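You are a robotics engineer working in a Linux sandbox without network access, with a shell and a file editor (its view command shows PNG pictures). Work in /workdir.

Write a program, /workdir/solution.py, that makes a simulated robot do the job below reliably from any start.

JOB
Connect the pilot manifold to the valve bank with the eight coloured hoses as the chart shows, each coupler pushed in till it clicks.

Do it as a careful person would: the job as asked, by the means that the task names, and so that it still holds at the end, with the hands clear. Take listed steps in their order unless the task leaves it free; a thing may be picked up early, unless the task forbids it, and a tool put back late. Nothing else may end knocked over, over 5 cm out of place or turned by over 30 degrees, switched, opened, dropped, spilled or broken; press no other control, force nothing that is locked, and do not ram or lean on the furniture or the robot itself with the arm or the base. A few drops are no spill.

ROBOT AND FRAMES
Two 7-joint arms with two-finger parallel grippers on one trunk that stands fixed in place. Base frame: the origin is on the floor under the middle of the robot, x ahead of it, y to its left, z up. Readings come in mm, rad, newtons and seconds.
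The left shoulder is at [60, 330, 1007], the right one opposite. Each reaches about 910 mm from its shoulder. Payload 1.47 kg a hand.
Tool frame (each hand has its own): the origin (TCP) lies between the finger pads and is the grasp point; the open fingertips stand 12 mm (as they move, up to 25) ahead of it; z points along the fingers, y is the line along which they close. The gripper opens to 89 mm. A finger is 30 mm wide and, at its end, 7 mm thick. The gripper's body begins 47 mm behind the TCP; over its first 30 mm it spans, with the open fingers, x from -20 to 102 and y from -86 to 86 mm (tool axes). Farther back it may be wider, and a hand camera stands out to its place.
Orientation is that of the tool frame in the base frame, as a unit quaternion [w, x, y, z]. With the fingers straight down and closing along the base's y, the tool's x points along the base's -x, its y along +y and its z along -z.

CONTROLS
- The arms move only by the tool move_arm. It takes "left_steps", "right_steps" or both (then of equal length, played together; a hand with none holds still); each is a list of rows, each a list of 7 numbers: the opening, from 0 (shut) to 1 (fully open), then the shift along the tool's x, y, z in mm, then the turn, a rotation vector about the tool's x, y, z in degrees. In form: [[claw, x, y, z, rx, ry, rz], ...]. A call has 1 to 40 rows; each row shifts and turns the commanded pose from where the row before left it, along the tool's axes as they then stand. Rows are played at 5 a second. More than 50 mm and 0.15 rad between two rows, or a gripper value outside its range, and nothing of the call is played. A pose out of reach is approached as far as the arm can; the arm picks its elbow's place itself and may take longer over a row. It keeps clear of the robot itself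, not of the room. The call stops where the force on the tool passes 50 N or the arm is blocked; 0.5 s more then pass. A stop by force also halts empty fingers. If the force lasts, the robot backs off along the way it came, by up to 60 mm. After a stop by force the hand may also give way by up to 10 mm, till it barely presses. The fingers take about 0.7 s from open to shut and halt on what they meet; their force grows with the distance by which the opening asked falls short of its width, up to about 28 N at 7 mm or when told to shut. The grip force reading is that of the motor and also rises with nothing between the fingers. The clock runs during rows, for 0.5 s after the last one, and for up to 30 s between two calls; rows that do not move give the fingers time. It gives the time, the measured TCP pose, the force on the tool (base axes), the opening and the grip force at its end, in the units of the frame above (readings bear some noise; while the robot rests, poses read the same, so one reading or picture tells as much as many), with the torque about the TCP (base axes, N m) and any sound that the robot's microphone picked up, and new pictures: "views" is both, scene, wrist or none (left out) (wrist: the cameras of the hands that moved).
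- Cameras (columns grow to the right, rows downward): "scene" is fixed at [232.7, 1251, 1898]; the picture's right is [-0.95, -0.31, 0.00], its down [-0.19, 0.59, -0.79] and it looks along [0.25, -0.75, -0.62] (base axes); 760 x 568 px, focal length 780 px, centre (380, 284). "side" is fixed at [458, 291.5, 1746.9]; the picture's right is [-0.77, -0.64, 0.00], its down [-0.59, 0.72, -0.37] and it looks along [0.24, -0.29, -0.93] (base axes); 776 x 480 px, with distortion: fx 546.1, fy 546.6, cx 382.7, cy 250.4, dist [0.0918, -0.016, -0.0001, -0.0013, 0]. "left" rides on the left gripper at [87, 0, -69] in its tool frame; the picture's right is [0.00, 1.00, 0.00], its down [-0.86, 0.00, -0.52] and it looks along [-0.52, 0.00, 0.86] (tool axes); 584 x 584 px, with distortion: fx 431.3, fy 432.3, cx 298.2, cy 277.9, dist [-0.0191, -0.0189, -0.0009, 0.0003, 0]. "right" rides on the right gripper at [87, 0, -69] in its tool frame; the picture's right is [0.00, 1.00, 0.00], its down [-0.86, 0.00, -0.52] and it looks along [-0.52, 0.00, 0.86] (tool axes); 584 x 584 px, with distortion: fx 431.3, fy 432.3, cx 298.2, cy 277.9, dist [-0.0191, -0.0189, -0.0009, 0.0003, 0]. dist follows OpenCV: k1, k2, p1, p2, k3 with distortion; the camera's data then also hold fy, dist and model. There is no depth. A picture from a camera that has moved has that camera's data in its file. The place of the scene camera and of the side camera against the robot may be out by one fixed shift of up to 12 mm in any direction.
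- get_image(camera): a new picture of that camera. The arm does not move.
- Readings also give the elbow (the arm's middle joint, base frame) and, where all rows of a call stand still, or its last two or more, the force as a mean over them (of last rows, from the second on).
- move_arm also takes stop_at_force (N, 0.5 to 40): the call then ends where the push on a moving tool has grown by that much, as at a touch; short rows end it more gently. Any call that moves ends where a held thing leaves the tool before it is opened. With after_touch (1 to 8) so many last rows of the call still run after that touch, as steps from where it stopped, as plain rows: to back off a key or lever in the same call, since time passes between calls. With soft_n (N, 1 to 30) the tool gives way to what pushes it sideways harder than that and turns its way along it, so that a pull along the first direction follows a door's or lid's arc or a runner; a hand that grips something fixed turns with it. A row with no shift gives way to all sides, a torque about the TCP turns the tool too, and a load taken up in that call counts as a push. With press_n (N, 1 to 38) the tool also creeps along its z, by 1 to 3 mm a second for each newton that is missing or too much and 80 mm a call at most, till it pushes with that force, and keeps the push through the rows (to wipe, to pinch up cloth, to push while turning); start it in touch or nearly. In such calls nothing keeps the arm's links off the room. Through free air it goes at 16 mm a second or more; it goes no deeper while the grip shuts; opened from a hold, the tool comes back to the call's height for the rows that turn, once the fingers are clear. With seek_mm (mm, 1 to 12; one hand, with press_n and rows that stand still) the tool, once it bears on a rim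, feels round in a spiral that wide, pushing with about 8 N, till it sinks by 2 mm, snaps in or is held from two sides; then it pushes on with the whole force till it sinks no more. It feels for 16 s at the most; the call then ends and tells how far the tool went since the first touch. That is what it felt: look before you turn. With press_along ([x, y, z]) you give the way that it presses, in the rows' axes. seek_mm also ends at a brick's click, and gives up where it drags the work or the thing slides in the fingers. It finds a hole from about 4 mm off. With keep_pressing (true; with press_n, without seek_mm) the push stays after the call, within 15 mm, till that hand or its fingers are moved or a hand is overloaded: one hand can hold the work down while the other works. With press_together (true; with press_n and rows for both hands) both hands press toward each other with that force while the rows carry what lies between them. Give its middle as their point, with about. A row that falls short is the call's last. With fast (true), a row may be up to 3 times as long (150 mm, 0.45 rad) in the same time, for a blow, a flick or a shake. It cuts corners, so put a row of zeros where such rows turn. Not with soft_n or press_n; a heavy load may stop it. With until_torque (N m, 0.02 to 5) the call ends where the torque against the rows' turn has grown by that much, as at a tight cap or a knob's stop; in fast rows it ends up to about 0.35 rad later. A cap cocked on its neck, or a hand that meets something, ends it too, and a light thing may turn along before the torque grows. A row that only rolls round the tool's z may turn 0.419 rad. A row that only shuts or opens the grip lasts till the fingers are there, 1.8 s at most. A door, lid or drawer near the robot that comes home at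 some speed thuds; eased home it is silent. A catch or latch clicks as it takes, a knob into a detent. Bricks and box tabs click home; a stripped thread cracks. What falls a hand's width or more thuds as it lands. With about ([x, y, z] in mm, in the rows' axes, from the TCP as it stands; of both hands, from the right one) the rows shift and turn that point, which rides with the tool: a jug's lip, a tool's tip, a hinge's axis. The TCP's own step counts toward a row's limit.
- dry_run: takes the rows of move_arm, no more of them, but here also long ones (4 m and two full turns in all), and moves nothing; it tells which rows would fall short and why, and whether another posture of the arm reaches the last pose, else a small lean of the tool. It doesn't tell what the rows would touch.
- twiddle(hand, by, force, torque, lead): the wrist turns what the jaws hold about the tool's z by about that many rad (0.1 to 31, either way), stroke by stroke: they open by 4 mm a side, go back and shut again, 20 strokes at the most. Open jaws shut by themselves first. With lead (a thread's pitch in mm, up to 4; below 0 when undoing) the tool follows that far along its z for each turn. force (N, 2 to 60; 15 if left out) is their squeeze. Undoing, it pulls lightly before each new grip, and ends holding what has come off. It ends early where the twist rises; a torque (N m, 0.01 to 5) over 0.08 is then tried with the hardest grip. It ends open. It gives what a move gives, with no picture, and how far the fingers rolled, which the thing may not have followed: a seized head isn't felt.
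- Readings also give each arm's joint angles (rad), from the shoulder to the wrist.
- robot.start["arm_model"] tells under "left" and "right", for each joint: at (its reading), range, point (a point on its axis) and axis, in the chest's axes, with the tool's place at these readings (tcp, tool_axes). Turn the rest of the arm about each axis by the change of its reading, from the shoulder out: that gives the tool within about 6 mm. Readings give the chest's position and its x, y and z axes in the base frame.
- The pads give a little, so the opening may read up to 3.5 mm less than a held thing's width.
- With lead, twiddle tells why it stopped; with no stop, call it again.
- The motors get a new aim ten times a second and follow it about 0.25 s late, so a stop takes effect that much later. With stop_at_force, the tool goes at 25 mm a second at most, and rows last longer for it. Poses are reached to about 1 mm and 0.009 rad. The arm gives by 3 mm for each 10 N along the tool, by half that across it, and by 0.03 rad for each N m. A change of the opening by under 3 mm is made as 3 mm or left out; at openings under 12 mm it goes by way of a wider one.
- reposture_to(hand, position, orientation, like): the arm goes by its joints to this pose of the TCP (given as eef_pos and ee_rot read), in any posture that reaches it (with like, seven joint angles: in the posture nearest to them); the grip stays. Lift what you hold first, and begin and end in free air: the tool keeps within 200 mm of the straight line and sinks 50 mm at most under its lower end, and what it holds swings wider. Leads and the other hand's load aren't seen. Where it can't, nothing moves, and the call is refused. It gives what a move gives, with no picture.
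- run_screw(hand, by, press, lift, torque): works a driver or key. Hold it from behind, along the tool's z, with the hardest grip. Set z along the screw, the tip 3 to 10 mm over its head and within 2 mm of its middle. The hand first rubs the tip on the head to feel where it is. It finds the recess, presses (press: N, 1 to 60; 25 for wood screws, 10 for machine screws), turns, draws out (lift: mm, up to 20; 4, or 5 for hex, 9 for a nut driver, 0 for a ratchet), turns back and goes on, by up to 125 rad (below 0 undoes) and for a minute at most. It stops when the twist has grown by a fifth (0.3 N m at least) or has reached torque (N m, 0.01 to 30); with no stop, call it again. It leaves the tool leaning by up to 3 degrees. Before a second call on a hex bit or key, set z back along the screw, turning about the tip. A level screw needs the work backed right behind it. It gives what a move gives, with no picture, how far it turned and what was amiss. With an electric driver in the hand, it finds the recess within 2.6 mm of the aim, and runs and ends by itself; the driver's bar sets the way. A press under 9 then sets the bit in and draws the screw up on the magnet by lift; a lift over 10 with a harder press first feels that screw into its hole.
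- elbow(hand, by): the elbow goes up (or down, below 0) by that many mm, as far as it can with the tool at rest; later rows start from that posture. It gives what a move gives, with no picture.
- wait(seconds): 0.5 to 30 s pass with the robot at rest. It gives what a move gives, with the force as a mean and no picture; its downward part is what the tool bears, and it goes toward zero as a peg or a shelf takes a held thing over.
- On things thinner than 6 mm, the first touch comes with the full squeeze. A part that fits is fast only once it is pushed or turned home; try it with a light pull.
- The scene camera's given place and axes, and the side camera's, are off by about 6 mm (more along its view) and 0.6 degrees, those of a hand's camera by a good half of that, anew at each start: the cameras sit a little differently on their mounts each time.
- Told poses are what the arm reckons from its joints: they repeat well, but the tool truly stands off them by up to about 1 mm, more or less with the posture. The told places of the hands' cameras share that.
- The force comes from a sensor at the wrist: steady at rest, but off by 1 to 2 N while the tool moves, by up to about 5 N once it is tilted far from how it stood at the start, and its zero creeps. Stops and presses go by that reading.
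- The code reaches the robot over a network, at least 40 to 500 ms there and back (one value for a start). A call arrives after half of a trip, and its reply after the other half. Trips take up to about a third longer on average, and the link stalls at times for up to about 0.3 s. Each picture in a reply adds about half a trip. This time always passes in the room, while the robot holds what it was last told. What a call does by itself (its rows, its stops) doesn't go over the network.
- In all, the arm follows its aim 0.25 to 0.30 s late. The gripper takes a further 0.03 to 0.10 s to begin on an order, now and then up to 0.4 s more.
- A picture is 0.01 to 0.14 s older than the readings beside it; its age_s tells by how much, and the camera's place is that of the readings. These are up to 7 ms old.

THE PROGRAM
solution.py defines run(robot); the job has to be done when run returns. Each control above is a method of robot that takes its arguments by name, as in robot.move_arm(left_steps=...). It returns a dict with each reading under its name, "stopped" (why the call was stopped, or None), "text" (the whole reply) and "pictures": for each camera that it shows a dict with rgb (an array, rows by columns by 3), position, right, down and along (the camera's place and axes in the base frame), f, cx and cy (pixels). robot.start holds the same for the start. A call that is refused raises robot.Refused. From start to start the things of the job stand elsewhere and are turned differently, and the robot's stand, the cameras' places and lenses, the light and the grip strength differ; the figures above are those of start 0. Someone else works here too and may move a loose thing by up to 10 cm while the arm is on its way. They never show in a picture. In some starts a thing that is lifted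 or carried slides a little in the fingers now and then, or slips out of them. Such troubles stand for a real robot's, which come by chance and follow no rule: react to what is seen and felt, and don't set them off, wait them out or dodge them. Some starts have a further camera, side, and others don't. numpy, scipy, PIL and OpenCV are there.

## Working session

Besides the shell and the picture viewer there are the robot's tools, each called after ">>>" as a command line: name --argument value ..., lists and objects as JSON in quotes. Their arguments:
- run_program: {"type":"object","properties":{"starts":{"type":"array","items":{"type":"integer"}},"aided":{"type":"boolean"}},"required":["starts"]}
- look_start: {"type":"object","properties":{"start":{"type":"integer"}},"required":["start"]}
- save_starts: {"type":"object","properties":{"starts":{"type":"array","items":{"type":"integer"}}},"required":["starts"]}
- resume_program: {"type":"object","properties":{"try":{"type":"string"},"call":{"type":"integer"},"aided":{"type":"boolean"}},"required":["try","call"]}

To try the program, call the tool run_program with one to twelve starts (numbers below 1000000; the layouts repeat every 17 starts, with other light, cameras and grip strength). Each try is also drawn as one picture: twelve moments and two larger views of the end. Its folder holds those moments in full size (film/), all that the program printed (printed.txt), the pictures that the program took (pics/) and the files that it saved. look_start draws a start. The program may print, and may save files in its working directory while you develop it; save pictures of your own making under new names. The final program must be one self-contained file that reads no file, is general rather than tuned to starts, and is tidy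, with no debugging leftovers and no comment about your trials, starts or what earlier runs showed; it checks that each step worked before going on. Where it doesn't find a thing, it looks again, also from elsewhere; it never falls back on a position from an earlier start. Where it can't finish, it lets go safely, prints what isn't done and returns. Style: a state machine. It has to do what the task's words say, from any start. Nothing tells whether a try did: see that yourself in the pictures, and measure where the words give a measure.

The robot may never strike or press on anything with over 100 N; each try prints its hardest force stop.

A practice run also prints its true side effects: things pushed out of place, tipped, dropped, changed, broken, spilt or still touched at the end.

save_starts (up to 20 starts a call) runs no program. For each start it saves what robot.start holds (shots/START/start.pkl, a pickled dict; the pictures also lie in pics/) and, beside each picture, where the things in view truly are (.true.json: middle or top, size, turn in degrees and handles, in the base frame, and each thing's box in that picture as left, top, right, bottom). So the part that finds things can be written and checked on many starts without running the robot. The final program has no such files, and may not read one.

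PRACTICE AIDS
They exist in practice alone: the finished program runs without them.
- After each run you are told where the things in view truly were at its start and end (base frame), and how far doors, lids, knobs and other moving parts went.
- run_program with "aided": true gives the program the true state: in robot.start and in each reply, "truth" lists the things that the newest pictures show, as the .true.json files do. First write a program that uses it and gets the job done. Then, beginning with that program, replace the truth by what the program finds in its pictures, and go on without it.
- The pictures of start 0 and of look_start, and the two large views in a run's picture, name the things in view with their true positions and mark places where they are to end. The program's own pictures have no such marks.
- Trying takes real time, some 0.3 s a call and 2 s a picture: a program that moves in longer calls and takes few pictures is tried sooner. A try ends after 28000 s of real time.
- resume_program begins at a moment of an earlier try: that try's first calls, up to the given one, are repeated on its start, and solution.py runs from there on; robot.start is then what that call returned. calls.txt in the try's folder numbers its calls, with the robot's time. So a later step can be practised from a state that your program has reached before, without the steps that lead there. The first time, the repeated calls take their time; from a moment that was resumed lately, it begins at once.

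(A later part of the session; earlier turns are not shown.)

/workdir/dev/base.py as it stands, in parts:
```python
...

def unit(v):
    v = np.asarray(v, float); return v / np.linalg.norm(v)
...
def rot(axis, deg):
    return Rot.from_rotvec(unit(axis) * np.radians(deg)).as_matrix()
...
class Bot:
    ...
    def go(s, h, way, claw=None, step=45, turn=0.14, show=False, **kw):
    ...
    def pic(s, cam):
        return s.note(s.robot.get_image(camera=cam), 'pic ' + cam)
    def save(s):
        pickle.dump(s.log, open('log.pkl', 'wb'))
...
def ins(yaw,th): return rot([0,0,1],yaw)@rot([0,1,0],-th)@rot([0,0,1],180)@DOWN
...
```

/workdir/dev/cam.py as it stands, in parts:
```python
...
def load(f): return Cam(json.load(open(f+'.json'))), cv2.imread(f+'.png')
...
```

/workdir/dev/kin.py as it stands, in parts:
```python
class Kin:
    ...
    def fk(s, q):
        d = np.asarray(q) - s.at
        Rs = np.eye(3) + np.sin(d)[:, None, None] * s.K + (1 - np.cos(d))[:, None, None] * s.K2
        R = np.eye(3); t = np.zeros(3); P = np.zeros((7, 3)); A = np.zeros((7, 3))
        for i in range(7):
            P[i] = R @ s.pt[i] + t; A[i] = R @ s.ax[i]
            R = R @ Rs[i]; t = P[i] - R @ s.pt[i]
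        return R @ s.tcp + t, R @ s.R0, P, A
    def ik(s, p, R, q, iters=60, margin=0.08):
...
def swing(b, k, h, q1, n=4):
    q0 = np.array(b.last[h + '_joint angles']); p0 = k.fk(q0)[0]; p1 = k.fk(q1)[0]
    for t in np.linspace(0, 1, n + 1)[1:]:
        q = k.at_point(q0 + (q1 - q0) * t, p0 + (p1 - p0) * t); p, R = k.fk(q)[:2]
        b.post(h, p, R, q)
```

View /workdir/tmp/m.png

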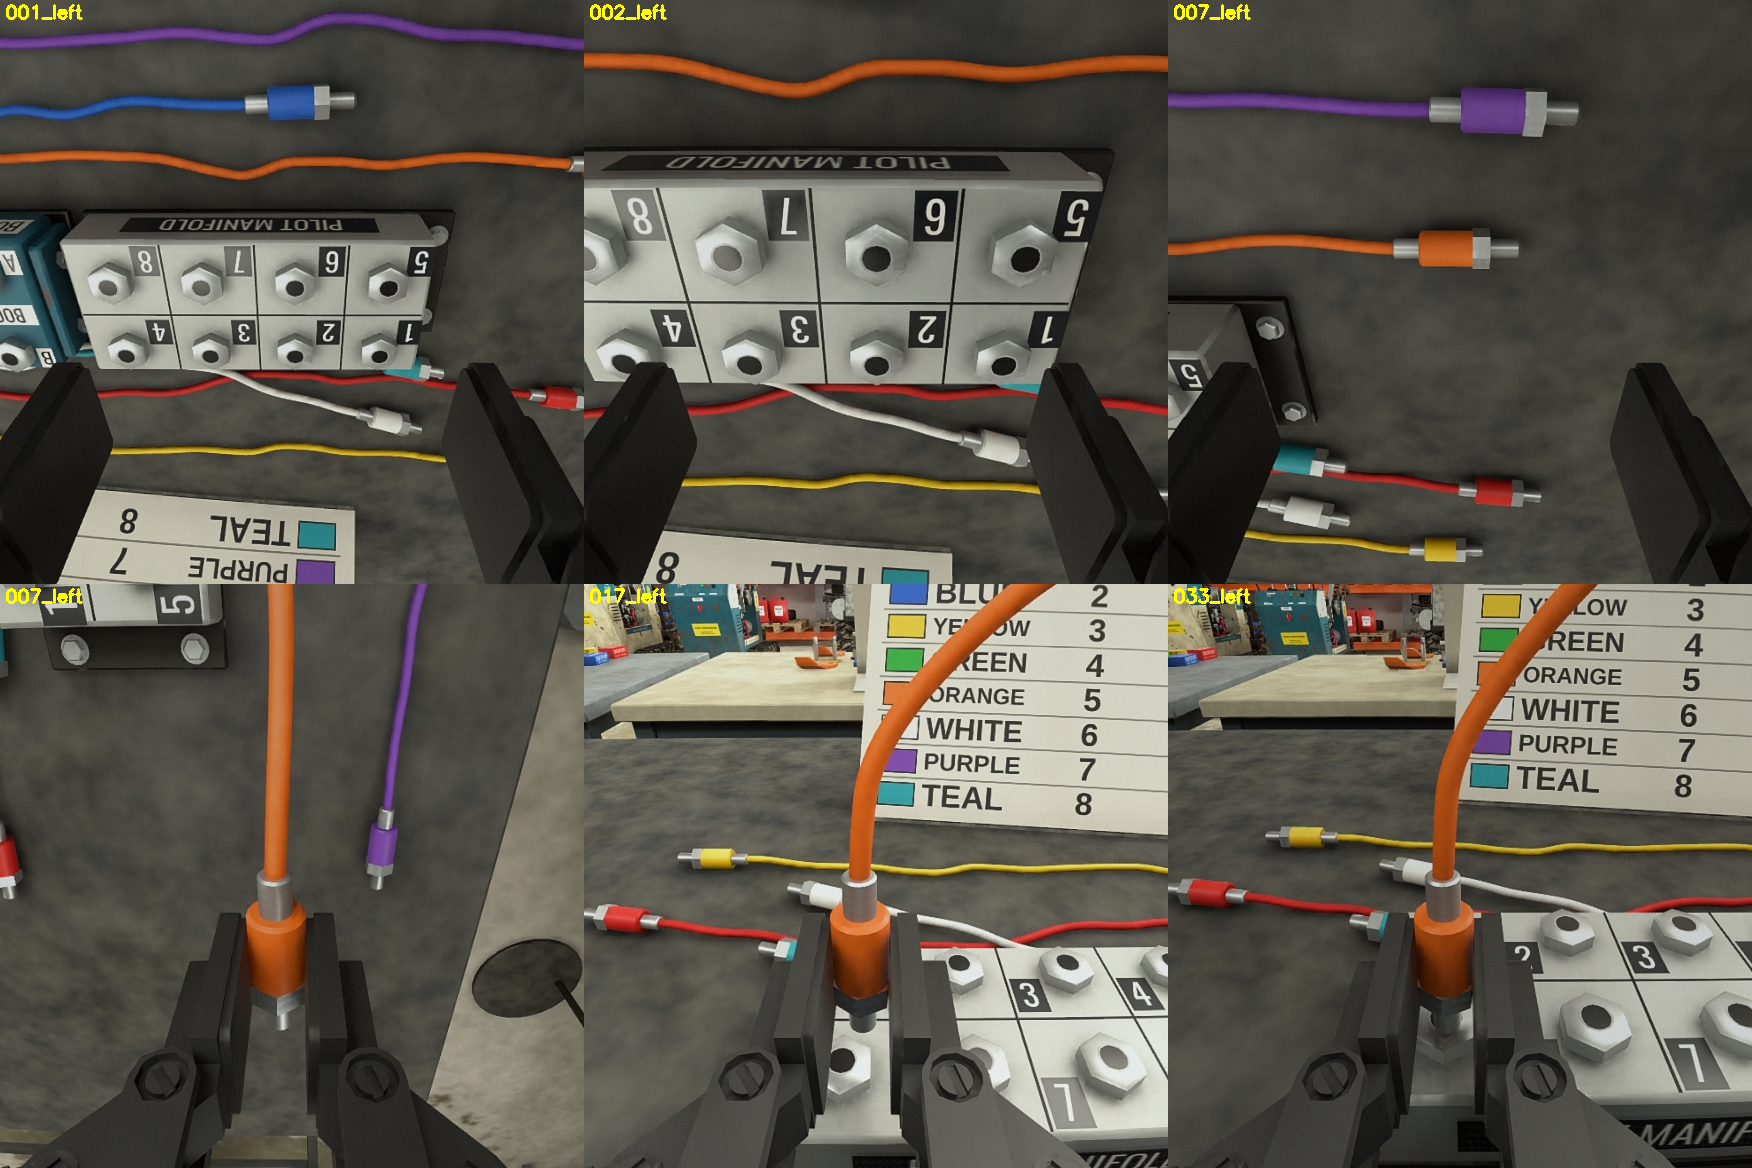

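View /workdir/tmp/m2.png

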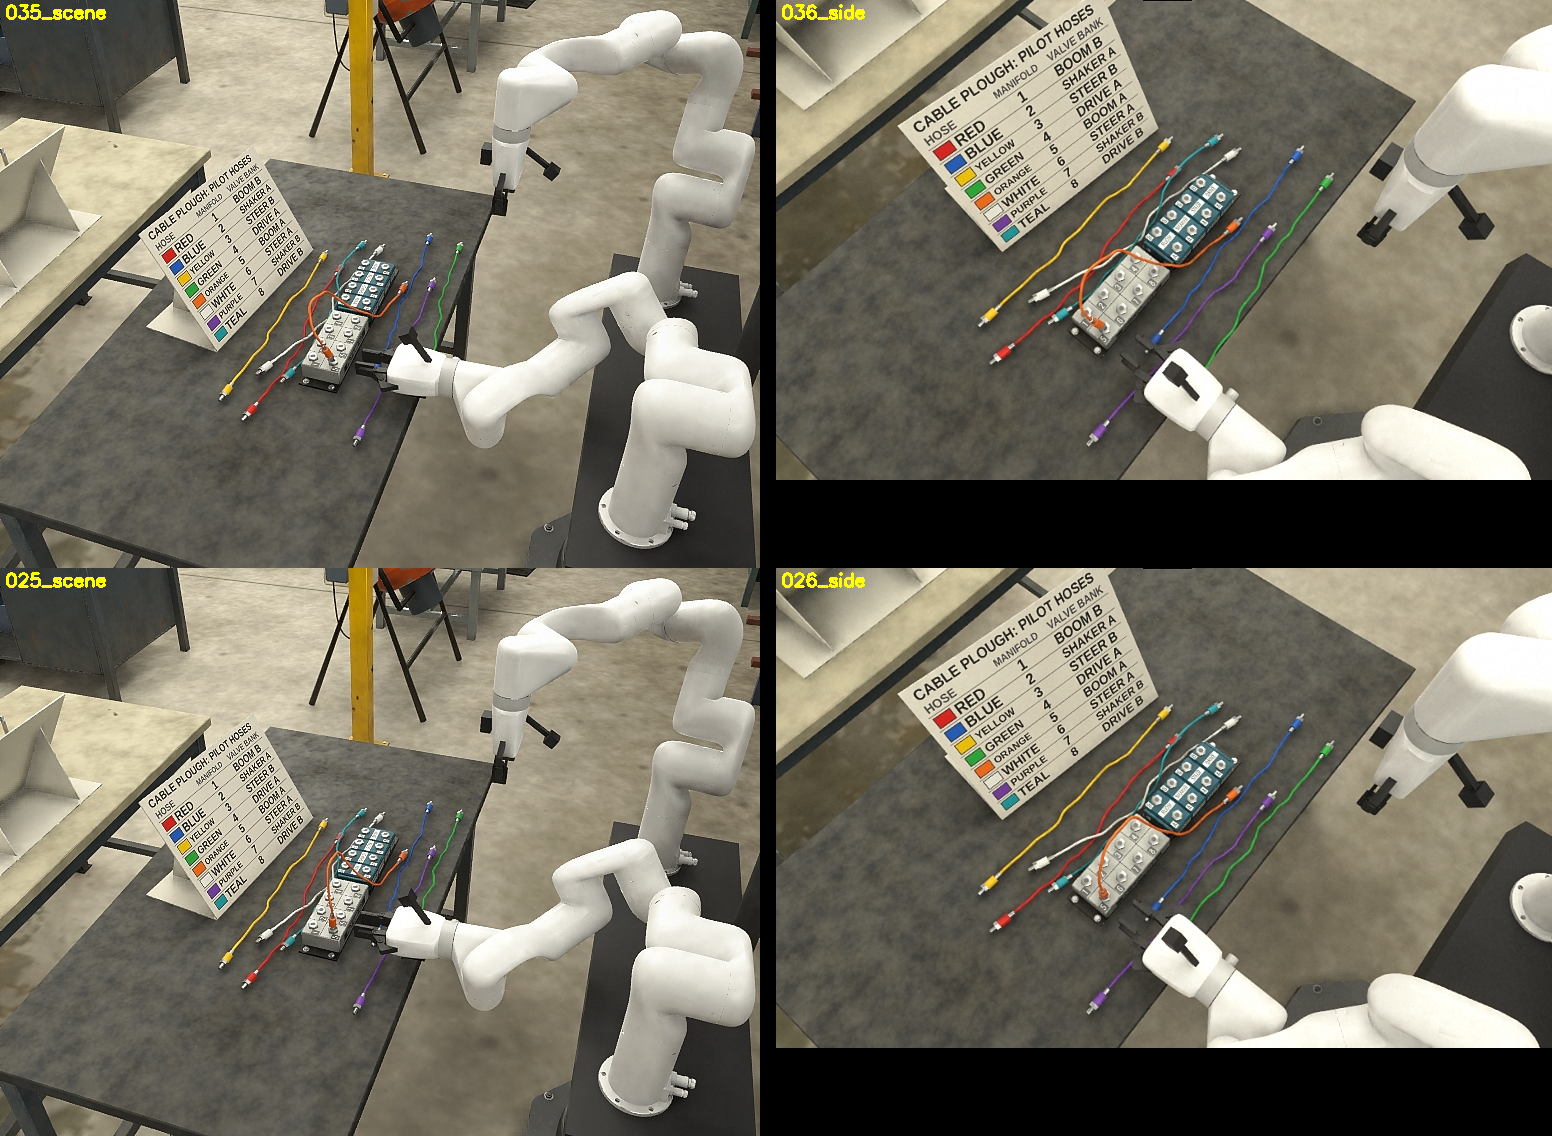

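```bash
cd /workdir && cat > tmp/k1.py <<'E'
import sys,pickle
exec(open('dev/base.py').read()); exec(open('dev/kin.py').read())
np.set_printoptions(precision=2,suppress=True,linewidth=200)
for n in range(17):
    s=pickle.load(open(f'shots/{n}/start.pkl','rb'))
    print(n,np.array(s['chest position']),np.array(s['left_eef_pos']),np.array(s['left_joint angles']),np.array(s['right_eef_pos']),np.array(s['right_joint angles']),list(s['pictures']))
s=pickle.load(open(f'shots/0/start.pkl','rb'))
print(s['arm_model']['left']['range'])
for h,sg in (('left',1),('right',-1)):
    k=Kin(s,h)
    for p,R,seed in [([680,200*sg,1060],ins(0,31),[0,0,0,2,0,1,0]),([665,60*sg,930],ins(0,31),[0,0,0,2,0,1,0]),([690,0,900],ins(-90*sg,0),[0,0,0,2,0,1,-1.5*sg]),([620,90*sg,880],ins(-15*sg,80),[-0.27,0.81,0.70,2.37,0.02,-1.24,-0.50])]:
        q,ok=k.ik(np.array(p,float),R,seed); print(h,p,q,ok,k.fk(q)[2][3])
E
python tmp/k1.py; grep -n "q \[" runs/010_start0/printed.txt | cut -c1-220 | head -30
```

```text
0 [   0.1   -0.  1007.1] [ 435.3  154.9 1011.1] [ 0.69 -0.21 -0.23  2.13 -0.05  1.22 -2.66] [ 419.6 -195.5 1011.8] [ 1.41 -0.53 -0.87  2.21 -0.41  1.31 -2.42] ['scene', 'right', 'left', 'side']
1 [  -0.1    0.1 1007. ] [ 451.7   99.6 1028.7] [ 0.48 -0.08  0.05  1.96  0.01  1.27 -2.61] [ 398.8 -234.5 1088.6] [ 1.35 -0.66 -0.74  2.08 -0.43  1.58 -2.43] ['scene', 'right', 'left', 'side']
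2 [  -0.    -0.  1006.9] [ 445.8  124.5 1033.3] [ 0.71 -0.14 -0.21  2.   -0.03  1.28 -2.62] [ 435.6 -226.8 1104. ] [ 1.67 -0.7  -0.95  1.91 -0.55  1.67 -2.35] ['scene', 'right', 'left', 'side']
3 [   0.1    0.1 1007.2] [ 382.   568.5 1056.3] [-0.82 -0.27  0.16  2.06  0.04  1.35  2.46] [ 402.2 -228.8 1103.9] [ 1.36 -0.63 -0.74  2.02 -0.41  1.61 -2.44] ['scene', 'right', 'left', 'side']
4 [  -0.2    0.1 1007. ] [ 447.1  119.  1043.6] [ 0.91 -0.14 -0.39  1.96 -0.05  1.31 -2.6 ] [ 450.8 -302.4 1020.7] [ 1.18 -0.53 -0.91  2.16 -0.42  1.34 -2.7 ] ['scene', 'right', 'left', 'side']
5 [  -0.     0.1 1007.1] [ 380.5  570.3 1083. ] [-0.83 -0.27  0.16  1.98  0.04  1.42  2.46] [ 419.3 -257.6 1079.9] [ 1.55 -0.81 -0.89  2.05 -0.6   1.66 -2.35] ['scene', 'right', 'left', 'side']
6 [   0.    -0.1 1007. ] [ 450.2  108.  1020.3] [ 0.48 -0.1   0.04  2.    0.01  1.24 -2.63] [ 409.3 -215.5 1065. ] [ 1.37 -0.6  -0.79  2.11 -0.41  1.49 -2.42] ['scene', 'right', 'left', 'side']
7 [   0.1   -0.  1007.1] [ 383.4  566.1 1083.6] [-0.86 -0.27  0.2   1.98  0.05  1.43  2.46] [ 418.2 -197.6 1034.4] [ 1.4  -0.54 -0.84  2.16 -0.4   1.38 -2.42] ['scene', 'right', 'left', 'side']
8 [   0.    -0.  1007.1] [ 436.6  153.1 1005.5] [ 0.69 -0.21 -0.23  2.14 -0.05  1.2  -2.66] [ 418.8 -267.9 1104.8] [ 1.54 -0.79 -0.86  1.98 -0.58  1.71 -2.39] ['scene', 'right', 'left', 'side']
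9 [  -0.1   -0.1 1007. ] [ 452.   101.1 1009.7] [ 0.48 -0.08  0.05  2.    0.    1.21 -2.62] [ 411.9 -211.5 1037.5] [ 1.39 -0.6  -0.83  2.18 -0.43  1.41 -2.41] ['scene', 'right', 'left', 'side']
10 [  -0.1   -0.2 1007. ] [ 379.7  571.2 1089.8] [-0.84 -0.27  0.16  1.96  0.04  1.44  2.46] [ 357.1 -159.2 1091.4] [ 1.11 -0.52 -0.44  2.11 -0.21  1.51 -2.4 ] ['scene', 'right', 'left', 'side']
11 [   0.1   -0.1 1007.1] [ 381.7  568.5 1090.7] [-0.83 -0.27  0.16  1.96  0.04  1.45  2.46] [ 383.6 -259.1 1056.3] [ 1.28 -0.76 -0.73  2.23 -0.48  1.54 -2.42] ['scene', 'right', 'left', 'side']
12 [  -0.1    0.1 1007.2] [ 470.5  642.9 1041.5] [-0.43  0.13 -0.24  1.67  0.03  1.34  2.47] [ 423.4 -255.5 1060.3] [ 1.57 -0.82 -0.93  2.09 -0.62  1.61 -2.34] ['scene', 'right', 'left', 'side']
13 [  -0.     0.1 1007. ] [ 470.8  642.1 1035.2] [-0.43  0.13 -0.24  1.69  0.03  1.32  2.47] [ 393.9 -242.5 1055.1] [ 1.31 -0.7  -0.76  2.2  -0.46  1.51 -2.42] ['scene', 'right', 'left', 'side']
14 [   0.     0.1 1007. ] [ 436.6  152.5 1022.7] [ 0.7  -0.21 -0.23  2.1  -0.05  1.25 -2.66] [ 399.1 -235.7 1071.4] [ 1.33 -0.67 -0.76  2.13 -0.44  1.53 -2.43] ['scene', 'right', 'left', 'side']
15 [  -0.    -0.2 1007. ] [ 471.6  641.7 1008.6] [-0.29  0.14 -0.38  1.76  0.06  1.25  2.45] [ 413.  -209.3 1030.1] [ 1.38 -0.58 -0.83  2.19 -0.43  1.39 -2.42] ['scene', 'right', 'left', 'side']
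16 [  -0.    0. 1007.] [ 442.1  135.3 1030.6] [ 0.78 -0.17 -0.28  2.04 -0.05  1.27 -2.63] [ 421.8 -191.6 1049.2] [ 1.43 -0.52 -0.84  2.1  -0.39  1.41 -2.42] ['scene', 'right', 'left', 'side']
[[-3.05433, 3.05433], [-2.02458, 2.05949], [-3.05433, 3.05433], [-0.05236, 3.15905], [-3.05433, 3.05433], [-1.65806, 3.10669], [-3.05433, 3.05433]]
left [680, 200, 1060] [ 0.14  0.15  0.1   1.79 -0.22  0.68  0.37] True [ 155.22  311.19 1288.48]
left [665, 60, 930] [ 0.38  0.4   0.09  1.8  -0.56  0.51  0.88] True [ 209.58  265.81 1256.33]
left [690, 0, 900] [ 0.47  1.1   0.04  0.55 -0.03  1.49 -1.08] False [ 312.65  198.89 1094.32]
left [620, 90, 880] [-0.09  0.95  0.7   2.22  0.18 -1.38 -0.57] True [ 324.12  319.04 1144.05]
right [680, -200, 1060] [ 0.14  0.16  0.1   1.79 -0.22  0.68  0.37] True [ 155.26 -311.29 1288.51]
right [665, -60, 930] [ 0.38  0.4   0.09  1.8  -0.56  0.51  0.88] True [ 209.64 -265.89 1256.35]
right [690, 0, 900] [ 0.46  1.1   0.09  0.55 -0.08  1.49 -1.07] False [ 313.44 -200.32 1094.29]
right [620, -90, 880] [-0.09  0.95  0.7   2.22  0.18 -1.38 -0.57] True [ 324.19 -319.07 1143.98]
2:   t 3.3 err [-0.7 -0.1 -0.5] 0.11 F [-0.6, -0.2, -0.2] gap 17.6 stopped None q [0.452, 0.325, -0.4, 1.852, 0.147, 0.991, -1.578]
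4:   t 5.9 err [ 1.6 -0.3  1.3] 0.17 F [-0.1, 0.0, -0.1] gap 17.6 stopped None q [0.709, 0.398, -0.545, 1.778, 0.237, 1.03, -0.272]
6:   t 7.8 err [-0.9  0.2  0.2] 0.13 F [0.0, -0.1, 0.0] gap 17.6 stopped None q [0.401, 0.22, 0.003, 2.246, 1.018, -0.042, -0.974]
8:   t 10.4 err [ 0.4 -0.1  0.3] 0.14 F [-0.2, -0.2, 0.0] gap 17.6 stopped None q [-0.269, 0.806, 0.698, 2.367, 0.017, -1.244, -0.497]
10:   t 12.4 err [-0.6  1.7  0.4] 0.18 F [-0.2, 0.2, -0.3] gap 17.6 stopped None q [-0.154, 1.051, 0.635, 2.018, -0.023, -1.143, -0.553]
12:   t 14.6 err [ 1.1 -0.4 -1.4] 0.25 F [-0.1, 0.3, 0.4] gap 17.6 stopped None q [0.257, 1.216, 0.674, 1.566, 0.572, -1.311, -0.768]
14:   t 16.2 err [-0.8  0.   0.6] 0.36 F [-0.2, -0.1, 0.1] gap 17.6 stopped None q [-0.11, 1.016, 0.663, 2.159, 0.351, -1.456, -0.557]
16:   t 21.4 err [ 0.6 -0.7  0.4] 0.44 F [0.1, -0.4, 0.2] gap 17.6 stopped None q [0.26, 0.307, -0.185, 1.852, 0.066, 0.984, -1.531]
18:   t 26.1 err [ 0.8  1.8 -0.3] 0.48 F [-0.5, -0.3, 0.1] gap 17.6 stopped None q [-0.452, 0.953, 0.929, 2.367, 0.042, -1.246, -0.733]
20:   t 30.2 err [-0.2 -2.7 -0.3] 0.11 F [0.3, 0.2, 0.0] gap 17.6 stopped None q [-0.784, 0.527, 1.037, 1.827, -0.513, 1.084, -1.127]
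22:   t 32.2 err [ 0.1 -0.1  0.2] 0.23 F [0.4, 0.2, 0.3] gap 17.6 stopped None q [1.396, -0.003, -1.288, 2.091, -0.002, 1.056, -2.244]
24:   t 34.1 err [-0.2  0.4 -0.3] 0.11 F [1.0, 0.0, -0.1] gap 17.6 stopped None q [1.037, 0.592, -1.131, 1.82, 0.597, 1.121, -1.876]
26:   t 36.8 err [0.2 0.2 0.6] 0.22 F [0.5, 0.0, -0.1] gap 17.6 stopped None q [1.229, 0.799, -1.299, 1.738, 0.808, 1.257, -0.625]
28:   t 38.5 err [-0.4 -0.3 -0.2] 0.33 F [-0.1, -0.4, -0.7] gap 17.6 stopped None q [1.477, 0.543, -1.194, 2.173, 1.609, 0.38, -1.278]
30:   t 42.2 err [ 0.4 -0.1  0.5] 0.1 F [-0.7, -0.5, -1.4] gap 17.6 stopped None q [-0.255, 0.794, 0.679, 2.368, 0.016, -1.241, -0.476]
32:   t 43.5 err [ 0.3  0.2 -0.2] 0.15 F [-0.6, -0.3, -2.3] gap 17.6 stopped None q [-0.14, 1.047, 0.621, 2.011, -0.021, -1.14, -0.538]
34:   t 45.7 err [-0.7 -1.2 -0.1] 0.27 F [-0.4, -0.6, -2.1] gap 17.6 stopped None q [0.257, 1.203, 0.661, 1.588, 0.569, -1.311, -0.75]
36:   t 47.4 err [-0.4  0.2 -0.1] 0.31 F [-0.8, -0.3, -1.8] gap 17.6 stopped None q [-0.093, 1.014, 0.648, 2.152, 0.361, -1.457, -0.543]
38:   t 52.6 err [-0.1  0.5  0.5] 0.3 F [0.0, 0.3, -0.1] gap 17.6 stopped None q [0.251, 0.305, -0.173, 1.855, 0.059, 0.984, -1.52]
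40:   t 57.2 err [0.8 0.2 0.1] 0.26 F [-0.6, -0.6, -1.6] gap 17.6 stopped None q [-0.438, 0.941, 0.913, 2.365, 0.035, -1.244, -0.71]
42:   t 61.3 err [-1.1  0.9 -0.5] 0.2 F [-0.1, 0.0, 0.2] gap 17.6 stopped None q [-0.817, 0.55, 1.077, 1.829, -0.546, 1.096, -1.11]
44:   t 66.2 err [ 0.9  0.9 -0.4] 0.43 F [-0.4, 0.3, 0.0] gap 17.6 stopped None q [-0.173, -0.265, 0.419, 1.796, 1.468, 0.117, -1.358]
47:   t 69.7 err [ 0.5 -0.2  0.4] 0.46 F [-0.5, 0.3, 0.0] gap 17.6 stopped None q [-0.127, -0.258, 0.389, 1.789, 1.517, 0.101, -2.991]
50:   t 73.0 err [-0.6 -0.5  0. ] 0.44 F [-0.2, 0.1, 0.0] gap 17.6 stopped None q [0.888, -0.314, -0.576, 1.983, -0.054, -0.141, -3.079]
```

```bash
cd /workdir && cat > dev/e3.py <<'E'
def run(robot):
    b = Bot(robot)
    try:
        K = {h: Kin(robot.start, h) for h in ('left', 'right')}
        for h, s in (('left', 1), ('right', -1)):
            q, ok = K[h].ik(np.array([640, 220 * s, 1070.]), ins(0, 31), [0, 0, 0, 2, 0, 1, 0])
            swing(b, K[h], h, q, 3)
        for h, s in (('left', 1), ('right', -1)):
            b.pic(h)
        for h, s in (('left', 1), ('right', -1)):
            b.go(h, [([740, 230 * s, 1000], ins(0, 31))], views='wrist')
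            b.go(h, [([560, 280 * s, 1000], ins(0, 20))], views='wrist')
            b.go(h, [([665, 40 * s, 930], ins(0, 25))], views='wrist')
            b.go(h, [([680, 170 * s, 880], ins(-90 * s, 0) @ rot([0, 1, 0], 0))], views='wrist')
            b.go(h, [([680, 190 * s, 880], ins(-150 * s, 0) if False else ins(-60 * s, 10))], claw=0.2, views='wrist')
            q, ok = K[h].ik(np.array([610, 120 * s, 890.]), ins(-15 * s, 80), [-0.27, 0.81, 0.70, 2.37, 0.02, -1.24, -0.50])
            swing(b, K[h], h, q, 3)
            b.pic(h)
            b.go(h, [([660, 110 * s, 850], ins(-15 * s, 80))], claw=1, views='wrist')
            b.go(h, [([600, 330 * s, 1000], ins(-15 * s, 80))], views='wrist')
        b.pic('scene')
    finally:
        b.save()
E
cat dev/base.py dev/kin.py dev/e3.py > solution.py; sed -i "s/^\( *\)print('   t'/\1log('   t'/; s/^\( *\)print(f'---/\1log(f'---/; s/^\( *\)print('   gap'/\1log('   gap'/" dev/base.py; sed -i "s/^def unit(v):/def log(*a):\n    with open('log.txt', 'a') as f: print(*a, file=f)\ndef unit(v):/" dev/base.py; cat dev/base.py dev/kin.py dev/e3.py > solution.py; head -8 solution.py
```

```text
import numpy as np, cv2, pickle, time
from scipy.spatial.transform import Rotation as Rot

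def log(*a):
    with open('log.txt', 'a') as f: print(*a, file=f)
def unit(v):
    v = np.asarray(v, float); return v / np.linalg.norm(v)
def frame(z, y):
```

>>> run_program --starts '[0,1,2,3,4,5,6,7,8]'

```text
start 0: the program ran to its end; ended at 55 s after 31 calls; force stops 0; side effects: none; picture: runs/011_start0/film.png
truly, at the start (base frame, mm): red pilot hose middle [794.0, 72.0, 743.0]; red coupler middle [801.0, 319.0, 747.0], turned -9.0 degrees; red coupler middle [796.0, -175.0, 747.0], turned -4.0 degrees; blue pilot hose middle [611.0, -121.0, 743.0]; blue coupler middle [601.0, 127.0, 747.0], turned 2.0 degrees; blue coupler middle [622.0, -369.0, 747.0], turned 2.0 degrees; yellow pilot hose middle [862.0, 36.0, 743.0]; yellow coupler middle [871.0, 284.0, 747.0], turned -2.0 degrees; yellow coupler middle [854.0, -212.0, 747.0], turned -2.0 degrees; green pilot hose middle [539.0, -106.0, 743.0]; green coupler middle [539.0, 142.0, 747.0], turned 0.0 degrees; green coupler middle [538.0, -355.0, 747.0], turned 0.0 degrees; orange pilot hose middle [630.0, 45.0, 743.0]; orange coupler middle [630.0, 293.0, 747.0], turned 0.0 degrees; orange coupler middle [630.0, -203.0, 747.0], turned 0.0 degrees; white pilot hose middle [769.0, -42.0, 745.0]
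truly, at the end (base frame, mm): red pilot hose middle [794.0, 72.0, 743.0]; red coupler middle [801.0, 319.0, 747.0], turned -9.0 degrees; red coupler middle [796.0, -175.0, 747.0], turned -4.0 degrees; blue pilot hose middle [611.0, -121.0, 743.0]; blue coupler middle [601.0, 127.0, 747.0], turned 2.0 degrees; blue coupler middle [622.0, -369.0, 747.0], turned 2.0 degrees; yellow pilot hose middle [862.0, 36.0, 743.0]; yellow coupler middle [871.0, 284.0, 747.0], turned -2.0 degrees; yellow coupler middle [854.0, -212.0, 747.0], turned -2.0 degrees; green pilot hose middle [539.0, -106.0, 743.0]; green coupler middle [539.0, 142.0, 747.0], turned 0.0 degrees; green coupler middle [538.0, -355.0, 747.0], turned 0.0 degrees; orange pilot hose middle [630.0, 45.0, 743.0]; orange coupler middle [630.0, 293.0, 747.0], turned 0.0 degrees; orange coupler middle [630.0, -203.0, 747.0], turned 0.0 degrees; white pilot hose middle [769.0, -42.0, 745.0]

start 1: the program ran to its end; ended at 66 s after 31 calls; force stops 0; side effects: none; picture: runs/011_start1/film.png
truly, at the start (base frame, mm): red pilot hose middle [782.0, 29.0, 745.0]; red coupler middle [767.0, 276.0, 747.0], turned 5.0 degrees; red coupler middle [799.0, -219.0, 747.0], turned 4.0 degrees; blue pilot hose middle [613.0, -30.0, 743.0]; blue coupler middle [601.0, 218.0, 747.0], turned 3.0 degrees; blue coupler middle [625.0, -279.0, 747.0], turned 3.0 degrees; yellow pilot hose middle [884.0, -14.0, 743.0]; yellow coupler middle [871.0, 234.0, 747.0], turned 3.0 degrees; yellow coupler middle [897.0, -262.0, 747.0], turned 3.0 degrees; green pilot hose middle [541.0, -71.0, 743.0]; green coupler middle [536.0, 177.0, 747.0], turned 2.0 degrees; green coupler middle [549.0, -320.0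, 747.0], turned 1.0 degrees; orange pilot hose middle [633.0, 48.0, 743.0]; orange coupler middle [636.0, 296.0, 747.0], turned -1.0 degrees; orange coupler middle [631.0, -201.0, 747.0], turned -1.0 degrees; white pilot hose middle [836.0, -48.0, 743.0]
truly, at the end (base frame, mm): red pilot hose middle [782.0, 29.0, 745.0]; red coupler middle [767.0, 276.0, 747.0], turned 5.0 degrees; red coupler middle [799.0, -219.0, 747.0], turned 4.0 degrees; blue pilot hose middle [613.0, -30.0, 743.0]; blue coupler middle [601.0, 218.0, 747.0], turned 3.0 degrees; blue coupler middle [625.0, -279.0, 747.0], turned 3.0 degrees; yellow pilot hose middle [884.0, -14.0, 743.0]; yellow coupler middle [871.0, 234.0, 747.0], turned 3.0 degrees; yellow coupler middle [897.0, -262.0, 747.0], turned 3.0 degrees; green pilot hose middle [541.0, -71.0, 743.0]; green coupler middle [536.0, 177.0, 747.0], turned 2.0 degrees; green coupler middle [549.0, -320.0, 747.0], turned 1.0 degrees; orange pilot hose middle [633.0, 48.0, 743.0]; orange coupler middle [636.0, 296.0, 747.0], turned -1.0 degrees; orange coupler middle [631.0, -201.0, 747.0], turned -1.0 degrees; white pilot hose middle [836.0, -48.0, 743.0]

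start 2: the program ran to its end; ended at 58 s after 31 calls; force stops 0; side effects: none; picture: runs/011_start2/film.png
truly, at the start (base frame, mm): red pilot hose middle [792.0, 56.0, 743.0]; red coupler middle [790.0, 305.0, 747.0], turned 0.0 degrees; red coupler middle [794.0, -192.0, 747.0], turned 0.0 degrees; blue pilot hose middle [600.0, -26.0, 743.0]; blue coupler middle [601.0, 223.0, 747.0], turned 0.0 degrees; blue coupler middle [599.0, -274.0, 747.0], turned 0.0 degrees; yellow pilot hose middle [899.0, -67.0, 743.0]; yellow coupler middle [877.0, 181.0, 747.0], turned 5.0 degrees; yellow coupler middle [922.0, -314.0, 747.0], turned 5.0 degrees; green pilot hose middle [559.0, -94.0, 745.0]; green coupler middle [633.0, 139.0, 752.0], turned -30.0 degrees; green coupler middle [542.0, -340.0, 747.0], turned 0.0 degrees; orange pilot hose middle [630.0, 45.0, 743.0]; orange coupler middle [630.0, 294.0, 747.0], turned 0.0 degrees; orange coupler middle [630.0, -203.0, 747.0], turned 0.0 degrees; white pilot hose middle [836.0, -74.0, 743.0]
truly, at the end (base frame, mm): red pilot hose middle [792.0, 56.0, 743.0]; red coupler middle [790.0, 305.0, 747.0], turned 0.0 degrees; red coupler middle [794.0, -192.0, 747.0], turned 0.0 degrees; blue pilot hose middle [600.0, -26.0, 743.0]; blue coupler middle [601.0, 223.0, 747.0], turned 0.0 degrees; blue coupler middle [599.0, -274.0, 747.0], turned 0.0 degrees; yellow pilot hose middle [899.0, -67.0, 743.0]; yellow coupler middle [877.0, 181.0, 747.0], turned 5.0 degrees; yellow coupler middle [922.0, -314.0, 747.0], turned 5.0 degrees; green pilot hose middle [559.0, -94.0, 745.0]; green coupler middle [633.0, 139.0, 752.0], turned -30.0 degrees; green coupler middle [542.0, -340.0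, 747.0], turned 0.0 degrees; orange pilot hose middle [630.0, 45.0, 743.0]; orange coupler middle [630.0, 294.0, 747.0], turned 0.0 degrees; orange coupler middle [630.0, -203.0, 747.0], turned 0.0 degrees; white pilot hose middle [836.0, -74.0, 743.0]

start 3: the program ran to its end; ended at 52 s after 31 calls; force stops 0; side effects: none; picture: runs/011_start3/film.png
truly, at the start (base frame, mm): red pilot hose middle [801.0, 41.0, 743.0]; red coupler middle [799.0, 290.0, 747.0], turned 0.0 degrees; red coupler middle [804.0, -207.0, 747.0], turned 0.0 degrees; blue pilot hose middle [609.0, -98.0, 743.0]; blue coupler middle [595.0, 150.0, 747.0], turned 3.0 degrees; blue coupler middle [624.0, -346.0, 747.0], turned 3.0 degrees; yellow pilot hose middle [852.0, 35.0, 743.0]; yellow coupler middle [840.0, 283.0, 747.0], turned 3.0 degrees; yellow coupler middle [865.0, -213.0, 747.0], turned 3.0 degrees; green pilot hose middle [543.0, -41.0, 743.0]; green coupler middle [535.0, 207.0, 747.0], turned 2.0 degrees; green coupler middle [552.0, -289.0, 747.0], turned 2.0 degrees; orange pilot hose middle [637.0, 72.0, 743.0]; orange coupler middle [646.0, 320.0, 747.0], turned -2.0 degrees; orange coupler middle [628.0, -176.0, 747.0], turned -2.0 degrees; white pilot hose middle [832.0, -53.0, 743.0]
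truly, at the end (base frame, mm): red pilot hose middle [801.0, 41.0, 743.0]; red coupler middle [799.0, 290.0, 747.0], turned 0.0 degrees; red coupler middle [804.0, -207.0, 747.0], turned 0.0 degrees; blue pilot hose middle [609.0, -98.0, 743.0]; blue coupler middle [595.0, 150.0, 747.0], turned 3.0 degrees; blue coupler middle [624.0, -346.0, 747.0], turned 3.0 degrees; yellow pilot hose middle [852.0, 35.0, 743.0]; yellow coupler middle [840.0, 283.0, 747.0], turned 3.0 degrees; yellow coupler middle [865.0, -213.0, 747.0], turned 3.0 degrees; green pilot hose middle [543.0, -41.0, 743.0]; green coupler middle [535.0, 207.0, 747.0], turned 2.0 degrees; green coupler middle [552.0, -289.0, 747.0], turned 2.0 degrees; orange pilot hose middle [637.0, 72.0, 743.0]; orange coupler middle [646.0, 320.0, 747.0], turned -2.0 degrees; orange coupler middle [628.0, -176.0, 747.0], turned -2.0 degrees; white pilot hose middle [832.0, -53.0, 743.0]

start 4: the program ran to its end; ended at 53 s after 31 calls; force stops 0; side effects: none; picture: runs/011_start4/film.png
truly, at the start (base frame, mm): red pilot hose middle [801.0, 39.0, 743.0]; red coupler middle [795.0, 287.0, 747.0], turned 1.0 degrees; red coupler middle [806.0, -210.0, 747.0], turned 1.0 degrees; blue pilot hose middle [597.0, -68.0, 743.0]; blue coupler middle [598.0, 181.0, 747.0], turned 0.0 degrees; blue coupler middle [596.0, -316.0, 747.0], turned 0.0 degrees; yellow pilot hose middle [864.0, 66.0, 743.0]; yellow coupler middle [873.0, 314.0, 747.0], turned -2.0 degrees; yellow coupler middle [855.0, -182.0, 747.0], turned -2.0 degrees; green pilot hose middle [553.0, -167.0, 743.0]; green coupler middle [540.0, 82.0, 747.0], turned 3.0 degrees; green coupler middle [569.0, -415.0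, 747.0], turned 4.0 degrees; orange pilot hose middle [639.0, 56.0, 743.0]; orange coupler middle [655.0, 304.0, 747.0], turned -4.0 degrees; orange coupler middle [623.0, -192.0, 747.0], turned -4.0 degrees; white pilot hose middle [821.0, -45.0, 743.0]
truly, at the end (base frame, mm): red pilot hose middle [801.0, 39.0, 743.0]; red coupler middle [795.0, 287.0, 747.0], turned 1.0 degrees; red coupler middle [806.0, -210.0, 747.0], turned 1.0 degrees; blue pilot hose middle [597.0, -68.0, 743.0]; blue coupler middle [598.0, 181.0, 747.0], turned 0.0 degrees; blue coupler middle [596.0, -316.0, 747.0], turned 0.0 degrees; yellow pilot hose middle [864.0, 66.0, 743.0]; yellow coupler middle [873.0, 314.0, 747.0], turned -2.0 degrees; yellow coupler middle [855.0, -182.0, 747.0], turned -2.0 degrees; green pilot hose middle [553.0, -167.0, 743.0]; green coupler middle [540.0, 82.0, 747.0], turned 3.0 degrees; green coupler middle [569.0, -415.0, 747.0], turned 4.0 degrees; orange pilot hose middle [639.0, 56.0, 743.0]; orange coupler middle [655.0, 304.0, 747.0], turned -4.0 degrees; orange coupler middle [623.0, -192.0, 747.0], turned -4.0 degrees; white pilot hose middle [821.0, -45.0, 743.0]

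start 5: the program ran to its end; ended at 53 s after 31 calls; force stops 0; side effects: none; picture: runs/011_start5/film.png
truly, at the start (base frame, mm): red pilot hose middle [779.0, 84.0, 743.0]; red coupler middle [757.0, 330.0, 747.0], turned -1.0 degrees; red coupler middle [801.0, -161.0, 747.0], turned -1.0 degrees; blue pilot hose middle [619.0, -121.0, 743.0]; blue coupler middle [636.0, 127.0, 747.0], turned -7.0 degrees; blue coupler middle [621.0, -370.0, 747.0], turned 3.0 degrees; yellow pilot hose middle [852.0, 56.0, 744.0]; yellow coupler middle [866.0, 304.0, 747.0], turned -2.0 degrees; yellow coupler middle [836.0, -190.0, 747.0], turned 3.0 degrees; green pilot hose middle [588.0, -33.0, 743.0]; green coupler middle [605.0, 214.0, 747.0], turned -11.0 degrees; green coupler middle [576.0, -282.0, 747.0], turned -4.0 degrees; orange pilot hose middle [642.0, 101.0, 743.0]; orange coupler middle [660.0, 349.0, 747.0], turned -4.0 degrees; orange coupler middle [624.0, -147.0, 747.0], turned -3.0 degrees; white pilot hose middle [852.0, -60.0, 744.0]
truly, at the end (base frame, mm): red pilot hose middle [779.0, 84.0, 743.0]; red coupler middle [757.0, 330.0, 747.0], turned -1.0 degrees; red coupler middle [801.0, -161.0, 747.0], turned -1.0 degrees; blue pilot hose middle [619.0, -121.0, 743.0]; blue coupler middle [636.0, 127.0, 747.0], turned -7.0 degrees; blue coupler middle [621.0, -370.0, 747.0], turned 3.0 degrees; yellow pilot hose middle [852.0, 56.0, 744.0]; yellow coupler middle [866.0, 304.0, 747.0], turned -2.0 degrees; yellow coupler middle [836.0, -190.0, 747.0], turned 3.0 degrees; green pilot hose middle [588.0, -33.0, 743.0]; green coupler middle [605.0, 214.0, 747.0], turned -11.0 degrees; green coupler middle [576.0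, -282.0, 747.0], turned -4.0 degrees; orange pilot hose middle [642.0, 101.0, 743.0]; orange coupler middle [660.0, 349.0, 747.0], turned -4.0 degrees; orange coupler middle [624.0, -147.0, 747.0], turned -3.0 degrees; white pilot hose middle [852.0, -60.0, 744.0]

start 6: the program ran to its end; ended at 56 s after 31 calls; force stops 0; side effects: none; picture: runs/011_start6/film.png
truly, at the start (base frame, mm): red pilot hose middle [807.0, 99.0, 743.0]; red coupler middle [807.0, 347.0, 747.0], turned 0.0 degrees; red coupler middle [808.0, -150.0, 747.0], turned 0.0 degrees; blue pilot hose middle [631.0, -81.0, 745.0]; blue coupler middle [592.0, 164.0, 747.0], turned 4.0 degrees; blue coupler middle [671.0, -326.0, 747.0], turned 6.0 degrees; yellow pilot hose middle [871.0, 70.0, 743.0]; yellow coupler middle [848.0, 317.0, 747.0], turned 2.0 degrees; yellow coupler middle [913.0, -175.0, 747.0], turned 12.0 degrees; green pilot hose middle [551.0, -45.0, 745.0]; green coupler middle [547.0, 201.0, 747.0], turned -3.0 degrees; green coupler middle [568.0, -292.0, 747.0], turned 1.0 degrees; orange pilot hose middle [628.0, 69.0, 743.0]; orange coupler middle [631.0, 317.0, 747.0], turned -1.0 degrees; orange coupler middle [626.0, -180.0, 747.0], turned 0.0 degrees; white pilot hose middle [850.0, -138.0, 743.0]
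truly, at the end (base frame, mm): red pilot hose middle [807.0, 99.0, 743.0]; red coupler middle [807.0, 347.0, 747.0], turned 0.0 degrees; red coupler middle [808.0, -150.0, 747.0], turned 0.0 degrees; blue pilot hose middle [631.0, -81.0, 745.0]; blue coupler middle [592.0, 164.0, 747.0], turned 4.0 degrees; blue coupler middle [671.0, -326.0, 747.0], turned 6.0 degrees; yellow pilot hose middle [871.0, 70.0, 743.0]; yellow coupler middle [848.0, 317.0, 747.0], turned 2.0 degrees; yellow coupler middle [913.0, -175.0, 747.0], turned 12.0 degrees; green pilot hose middle [551.0, -45.0, 745.0]; green coupler middle [547.0, 201.0, 747.0], turned -3.0 degrees; green coupler middle [568.0, -292.0, 747.0], turned 1.0 degrees; orange pilot hose middle [628.0, 69.0, 743.0]; orange coupler middle [631.0, 317.0, 747.0], turned -1.0 degrees; orange coupler middle [626.0, -180.0, 747.0], turned 0.0 degrees; white pilot hose middle [850.0, -138.0, 743.0]

start 7: the program ran to its end; ended at 63 s after 31 calls; force stops 0; side effects: none; picture: runs/011_start7/film.png
truly, at the start (base frame, mm): red pilot hose middle [771.0, 78.0, 743.0]; red coupler middle [751.0, 323.0, 747.0], turned -4.0 degrees; red coupler middle [794.0, -166.0, 747.0], turned -4.0 degrees; blue pilot hose middle [604.0, -69.0, 743.0]; blue coupler middle [600.0, 180.0, 747.0], turned 2.0 degrees; blue coupler middle [613.0, -317.0, 747.0], turned 3.0 degrees; yellow pilot hose middle [843.0, 87.0, 743.0]; yellow coupler middle [825.0, 335.0, 747.0], turned 4.0 degrees; yellow coupler middle [862.0, -161.0, 747.0], turned 4.0 degrees; green pilot hose middle [534.0, -87.0, 743.0]; green coupler middle [538.0, 161.0, 747.0], turned -1.0 degrees; green coupler middle [531.0, -336.0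, 747.0], turned -1.0 degrees; orange pilot hose middle [621.0, 2.0, 743.0]; orange coupler middle [619.0, 250.0, 747.0], turned 0.0 degrees; orange coupler middle [621.0, -247.0, 747.0], turned 1.0 degrees; white pilot hose middle [881.0, -41.0, 743.0]
truly, at the end (base frame, mm): red pilot hose middle [771.0, 78.0, 743.0]; red coupler middle [751.0, 323.0, 747.0], turned -4.0 degrees; red coupler middle [794.0, -166.0, 747.0], turned -4.0 degrees; blue pilot hose middle [604.0, -69.0, 743.0]; blue coupler middle [600.0, 180.0, 747.0], turned 2.0 degrees; blue coupler middle [613.0, -317.0, 747.0], turned 3.0 degrees; yellow pilot hose middle [843.0, 87.0, 743.0]; yellow coupler middle [825.0, 335.0, 747.0], turned 4.0 degrees; yellow coupler middle [862.0, -161.0, 747.0], turned 4.0 degrees; green pilot hose middle [534.0, -87.0, 743.0]; green coupler middle [538.0, 161.0, 747.0], turned -1.0 degrees; green coupler middle [531.0, -336.0, 747.0], turned -1.0 degrees; orange pilot hose middle [621.0, 2.0, 743.0]; orange coupler middle [619.0, 250.0, 747.0], turned 0.0 degrees; orange coupler middle [621.0, -247.0, 747.0], turned 1.0 degrees; white pilot hose middle [881.0, -41.0, 743.0]

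start 8: the program ran to its end; ended at 56 s after 31 calls; force stops 0; side effects: none; picture: runs/011_start8/film.png
truly, at the start (base frame, mm): red pilot hose middle [794.0, 63.0, 745.0]; red coupler middle [743.0, 304.0, 747.0], turned 5.0 degrees; red coupler middle [816.0, -179.0, 747.0], turned -11.0 degrees; blue pilot hose middle [588.0, -65.0, 743.0]; blue coupler middle [594.0, 183.0, 747.0], turned -1.0 degrees; blue coupler middle [583.0, -314.0, 747.0], turned -1.0 degrees; yellow pilot hose middle [883.0, -66.0, 743.0]; yellow coupler middle [899.0, 182.0, 747.0], turned -4.0 degrees; yellow coupler middle [868.0, -314.0, 747.0], turned -4.0 degrees; green pilot hose middle [538.0, -27.0, 743.0]; green coupler middle [544.0, 221.0, 747.0], turned -1.0 degrees; green coupler middle [532.0, -276.0, 747.0], turned -1.0 degrees; orange pilot hose middle [624.0, 24.0, 743.0]; orange coupler middle [629.0, 273.0, 747.0], turned -1.0 degrees; orange coupler middle [619.0, -224.0, 747.0], turned -1.0 degrees; white pilot hose middle [771.0, -150.0, 743.0]
truly, at the end (base frame, mm): red pilot hose middle [794.0, 63.0, 745.0]; red coupler middle [743.0, 304.0, 747.0], turned 5.0 degrees; red coupler middle [816.0, -179.0, 747.0], turned -11.0 degrees; blue pilot hose middle [588.0, -65.0, 743.0]; blue coupler middle [594.0, 183.0, 747.0], turned -1.0 degrees; blue coupler middle [583.0, -314.0, 747.0], turned -1.0 degrees; yellow pilot hose middle [883.0, -66.0, 743.0]; yellow coupler middle [899.0, 182.0, 747.0], turned -4.0 degrees; yellow coupler middle [868.0, -314.0, 747.0], turned -4.0 degrees; green pilot hose middle [538.0, -27.0, 743.0]; green coupler middle [544.0, 221.0, 747.0], turned -1.0 degrees; green coupler middle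 [532.0, -276.0, 747.0], turned -1.0 degrees; orange pilot hose middle [624.0, 24.0, 743.0]; orange coupler middle [629.0, 273.0, 747.0], turned -1.0 degrees; orange coupler middle [619.0, -224.0, 747.0], turned -1.0 degrees; white pilot hose middle [771.0, -150.0, 743.0]
```

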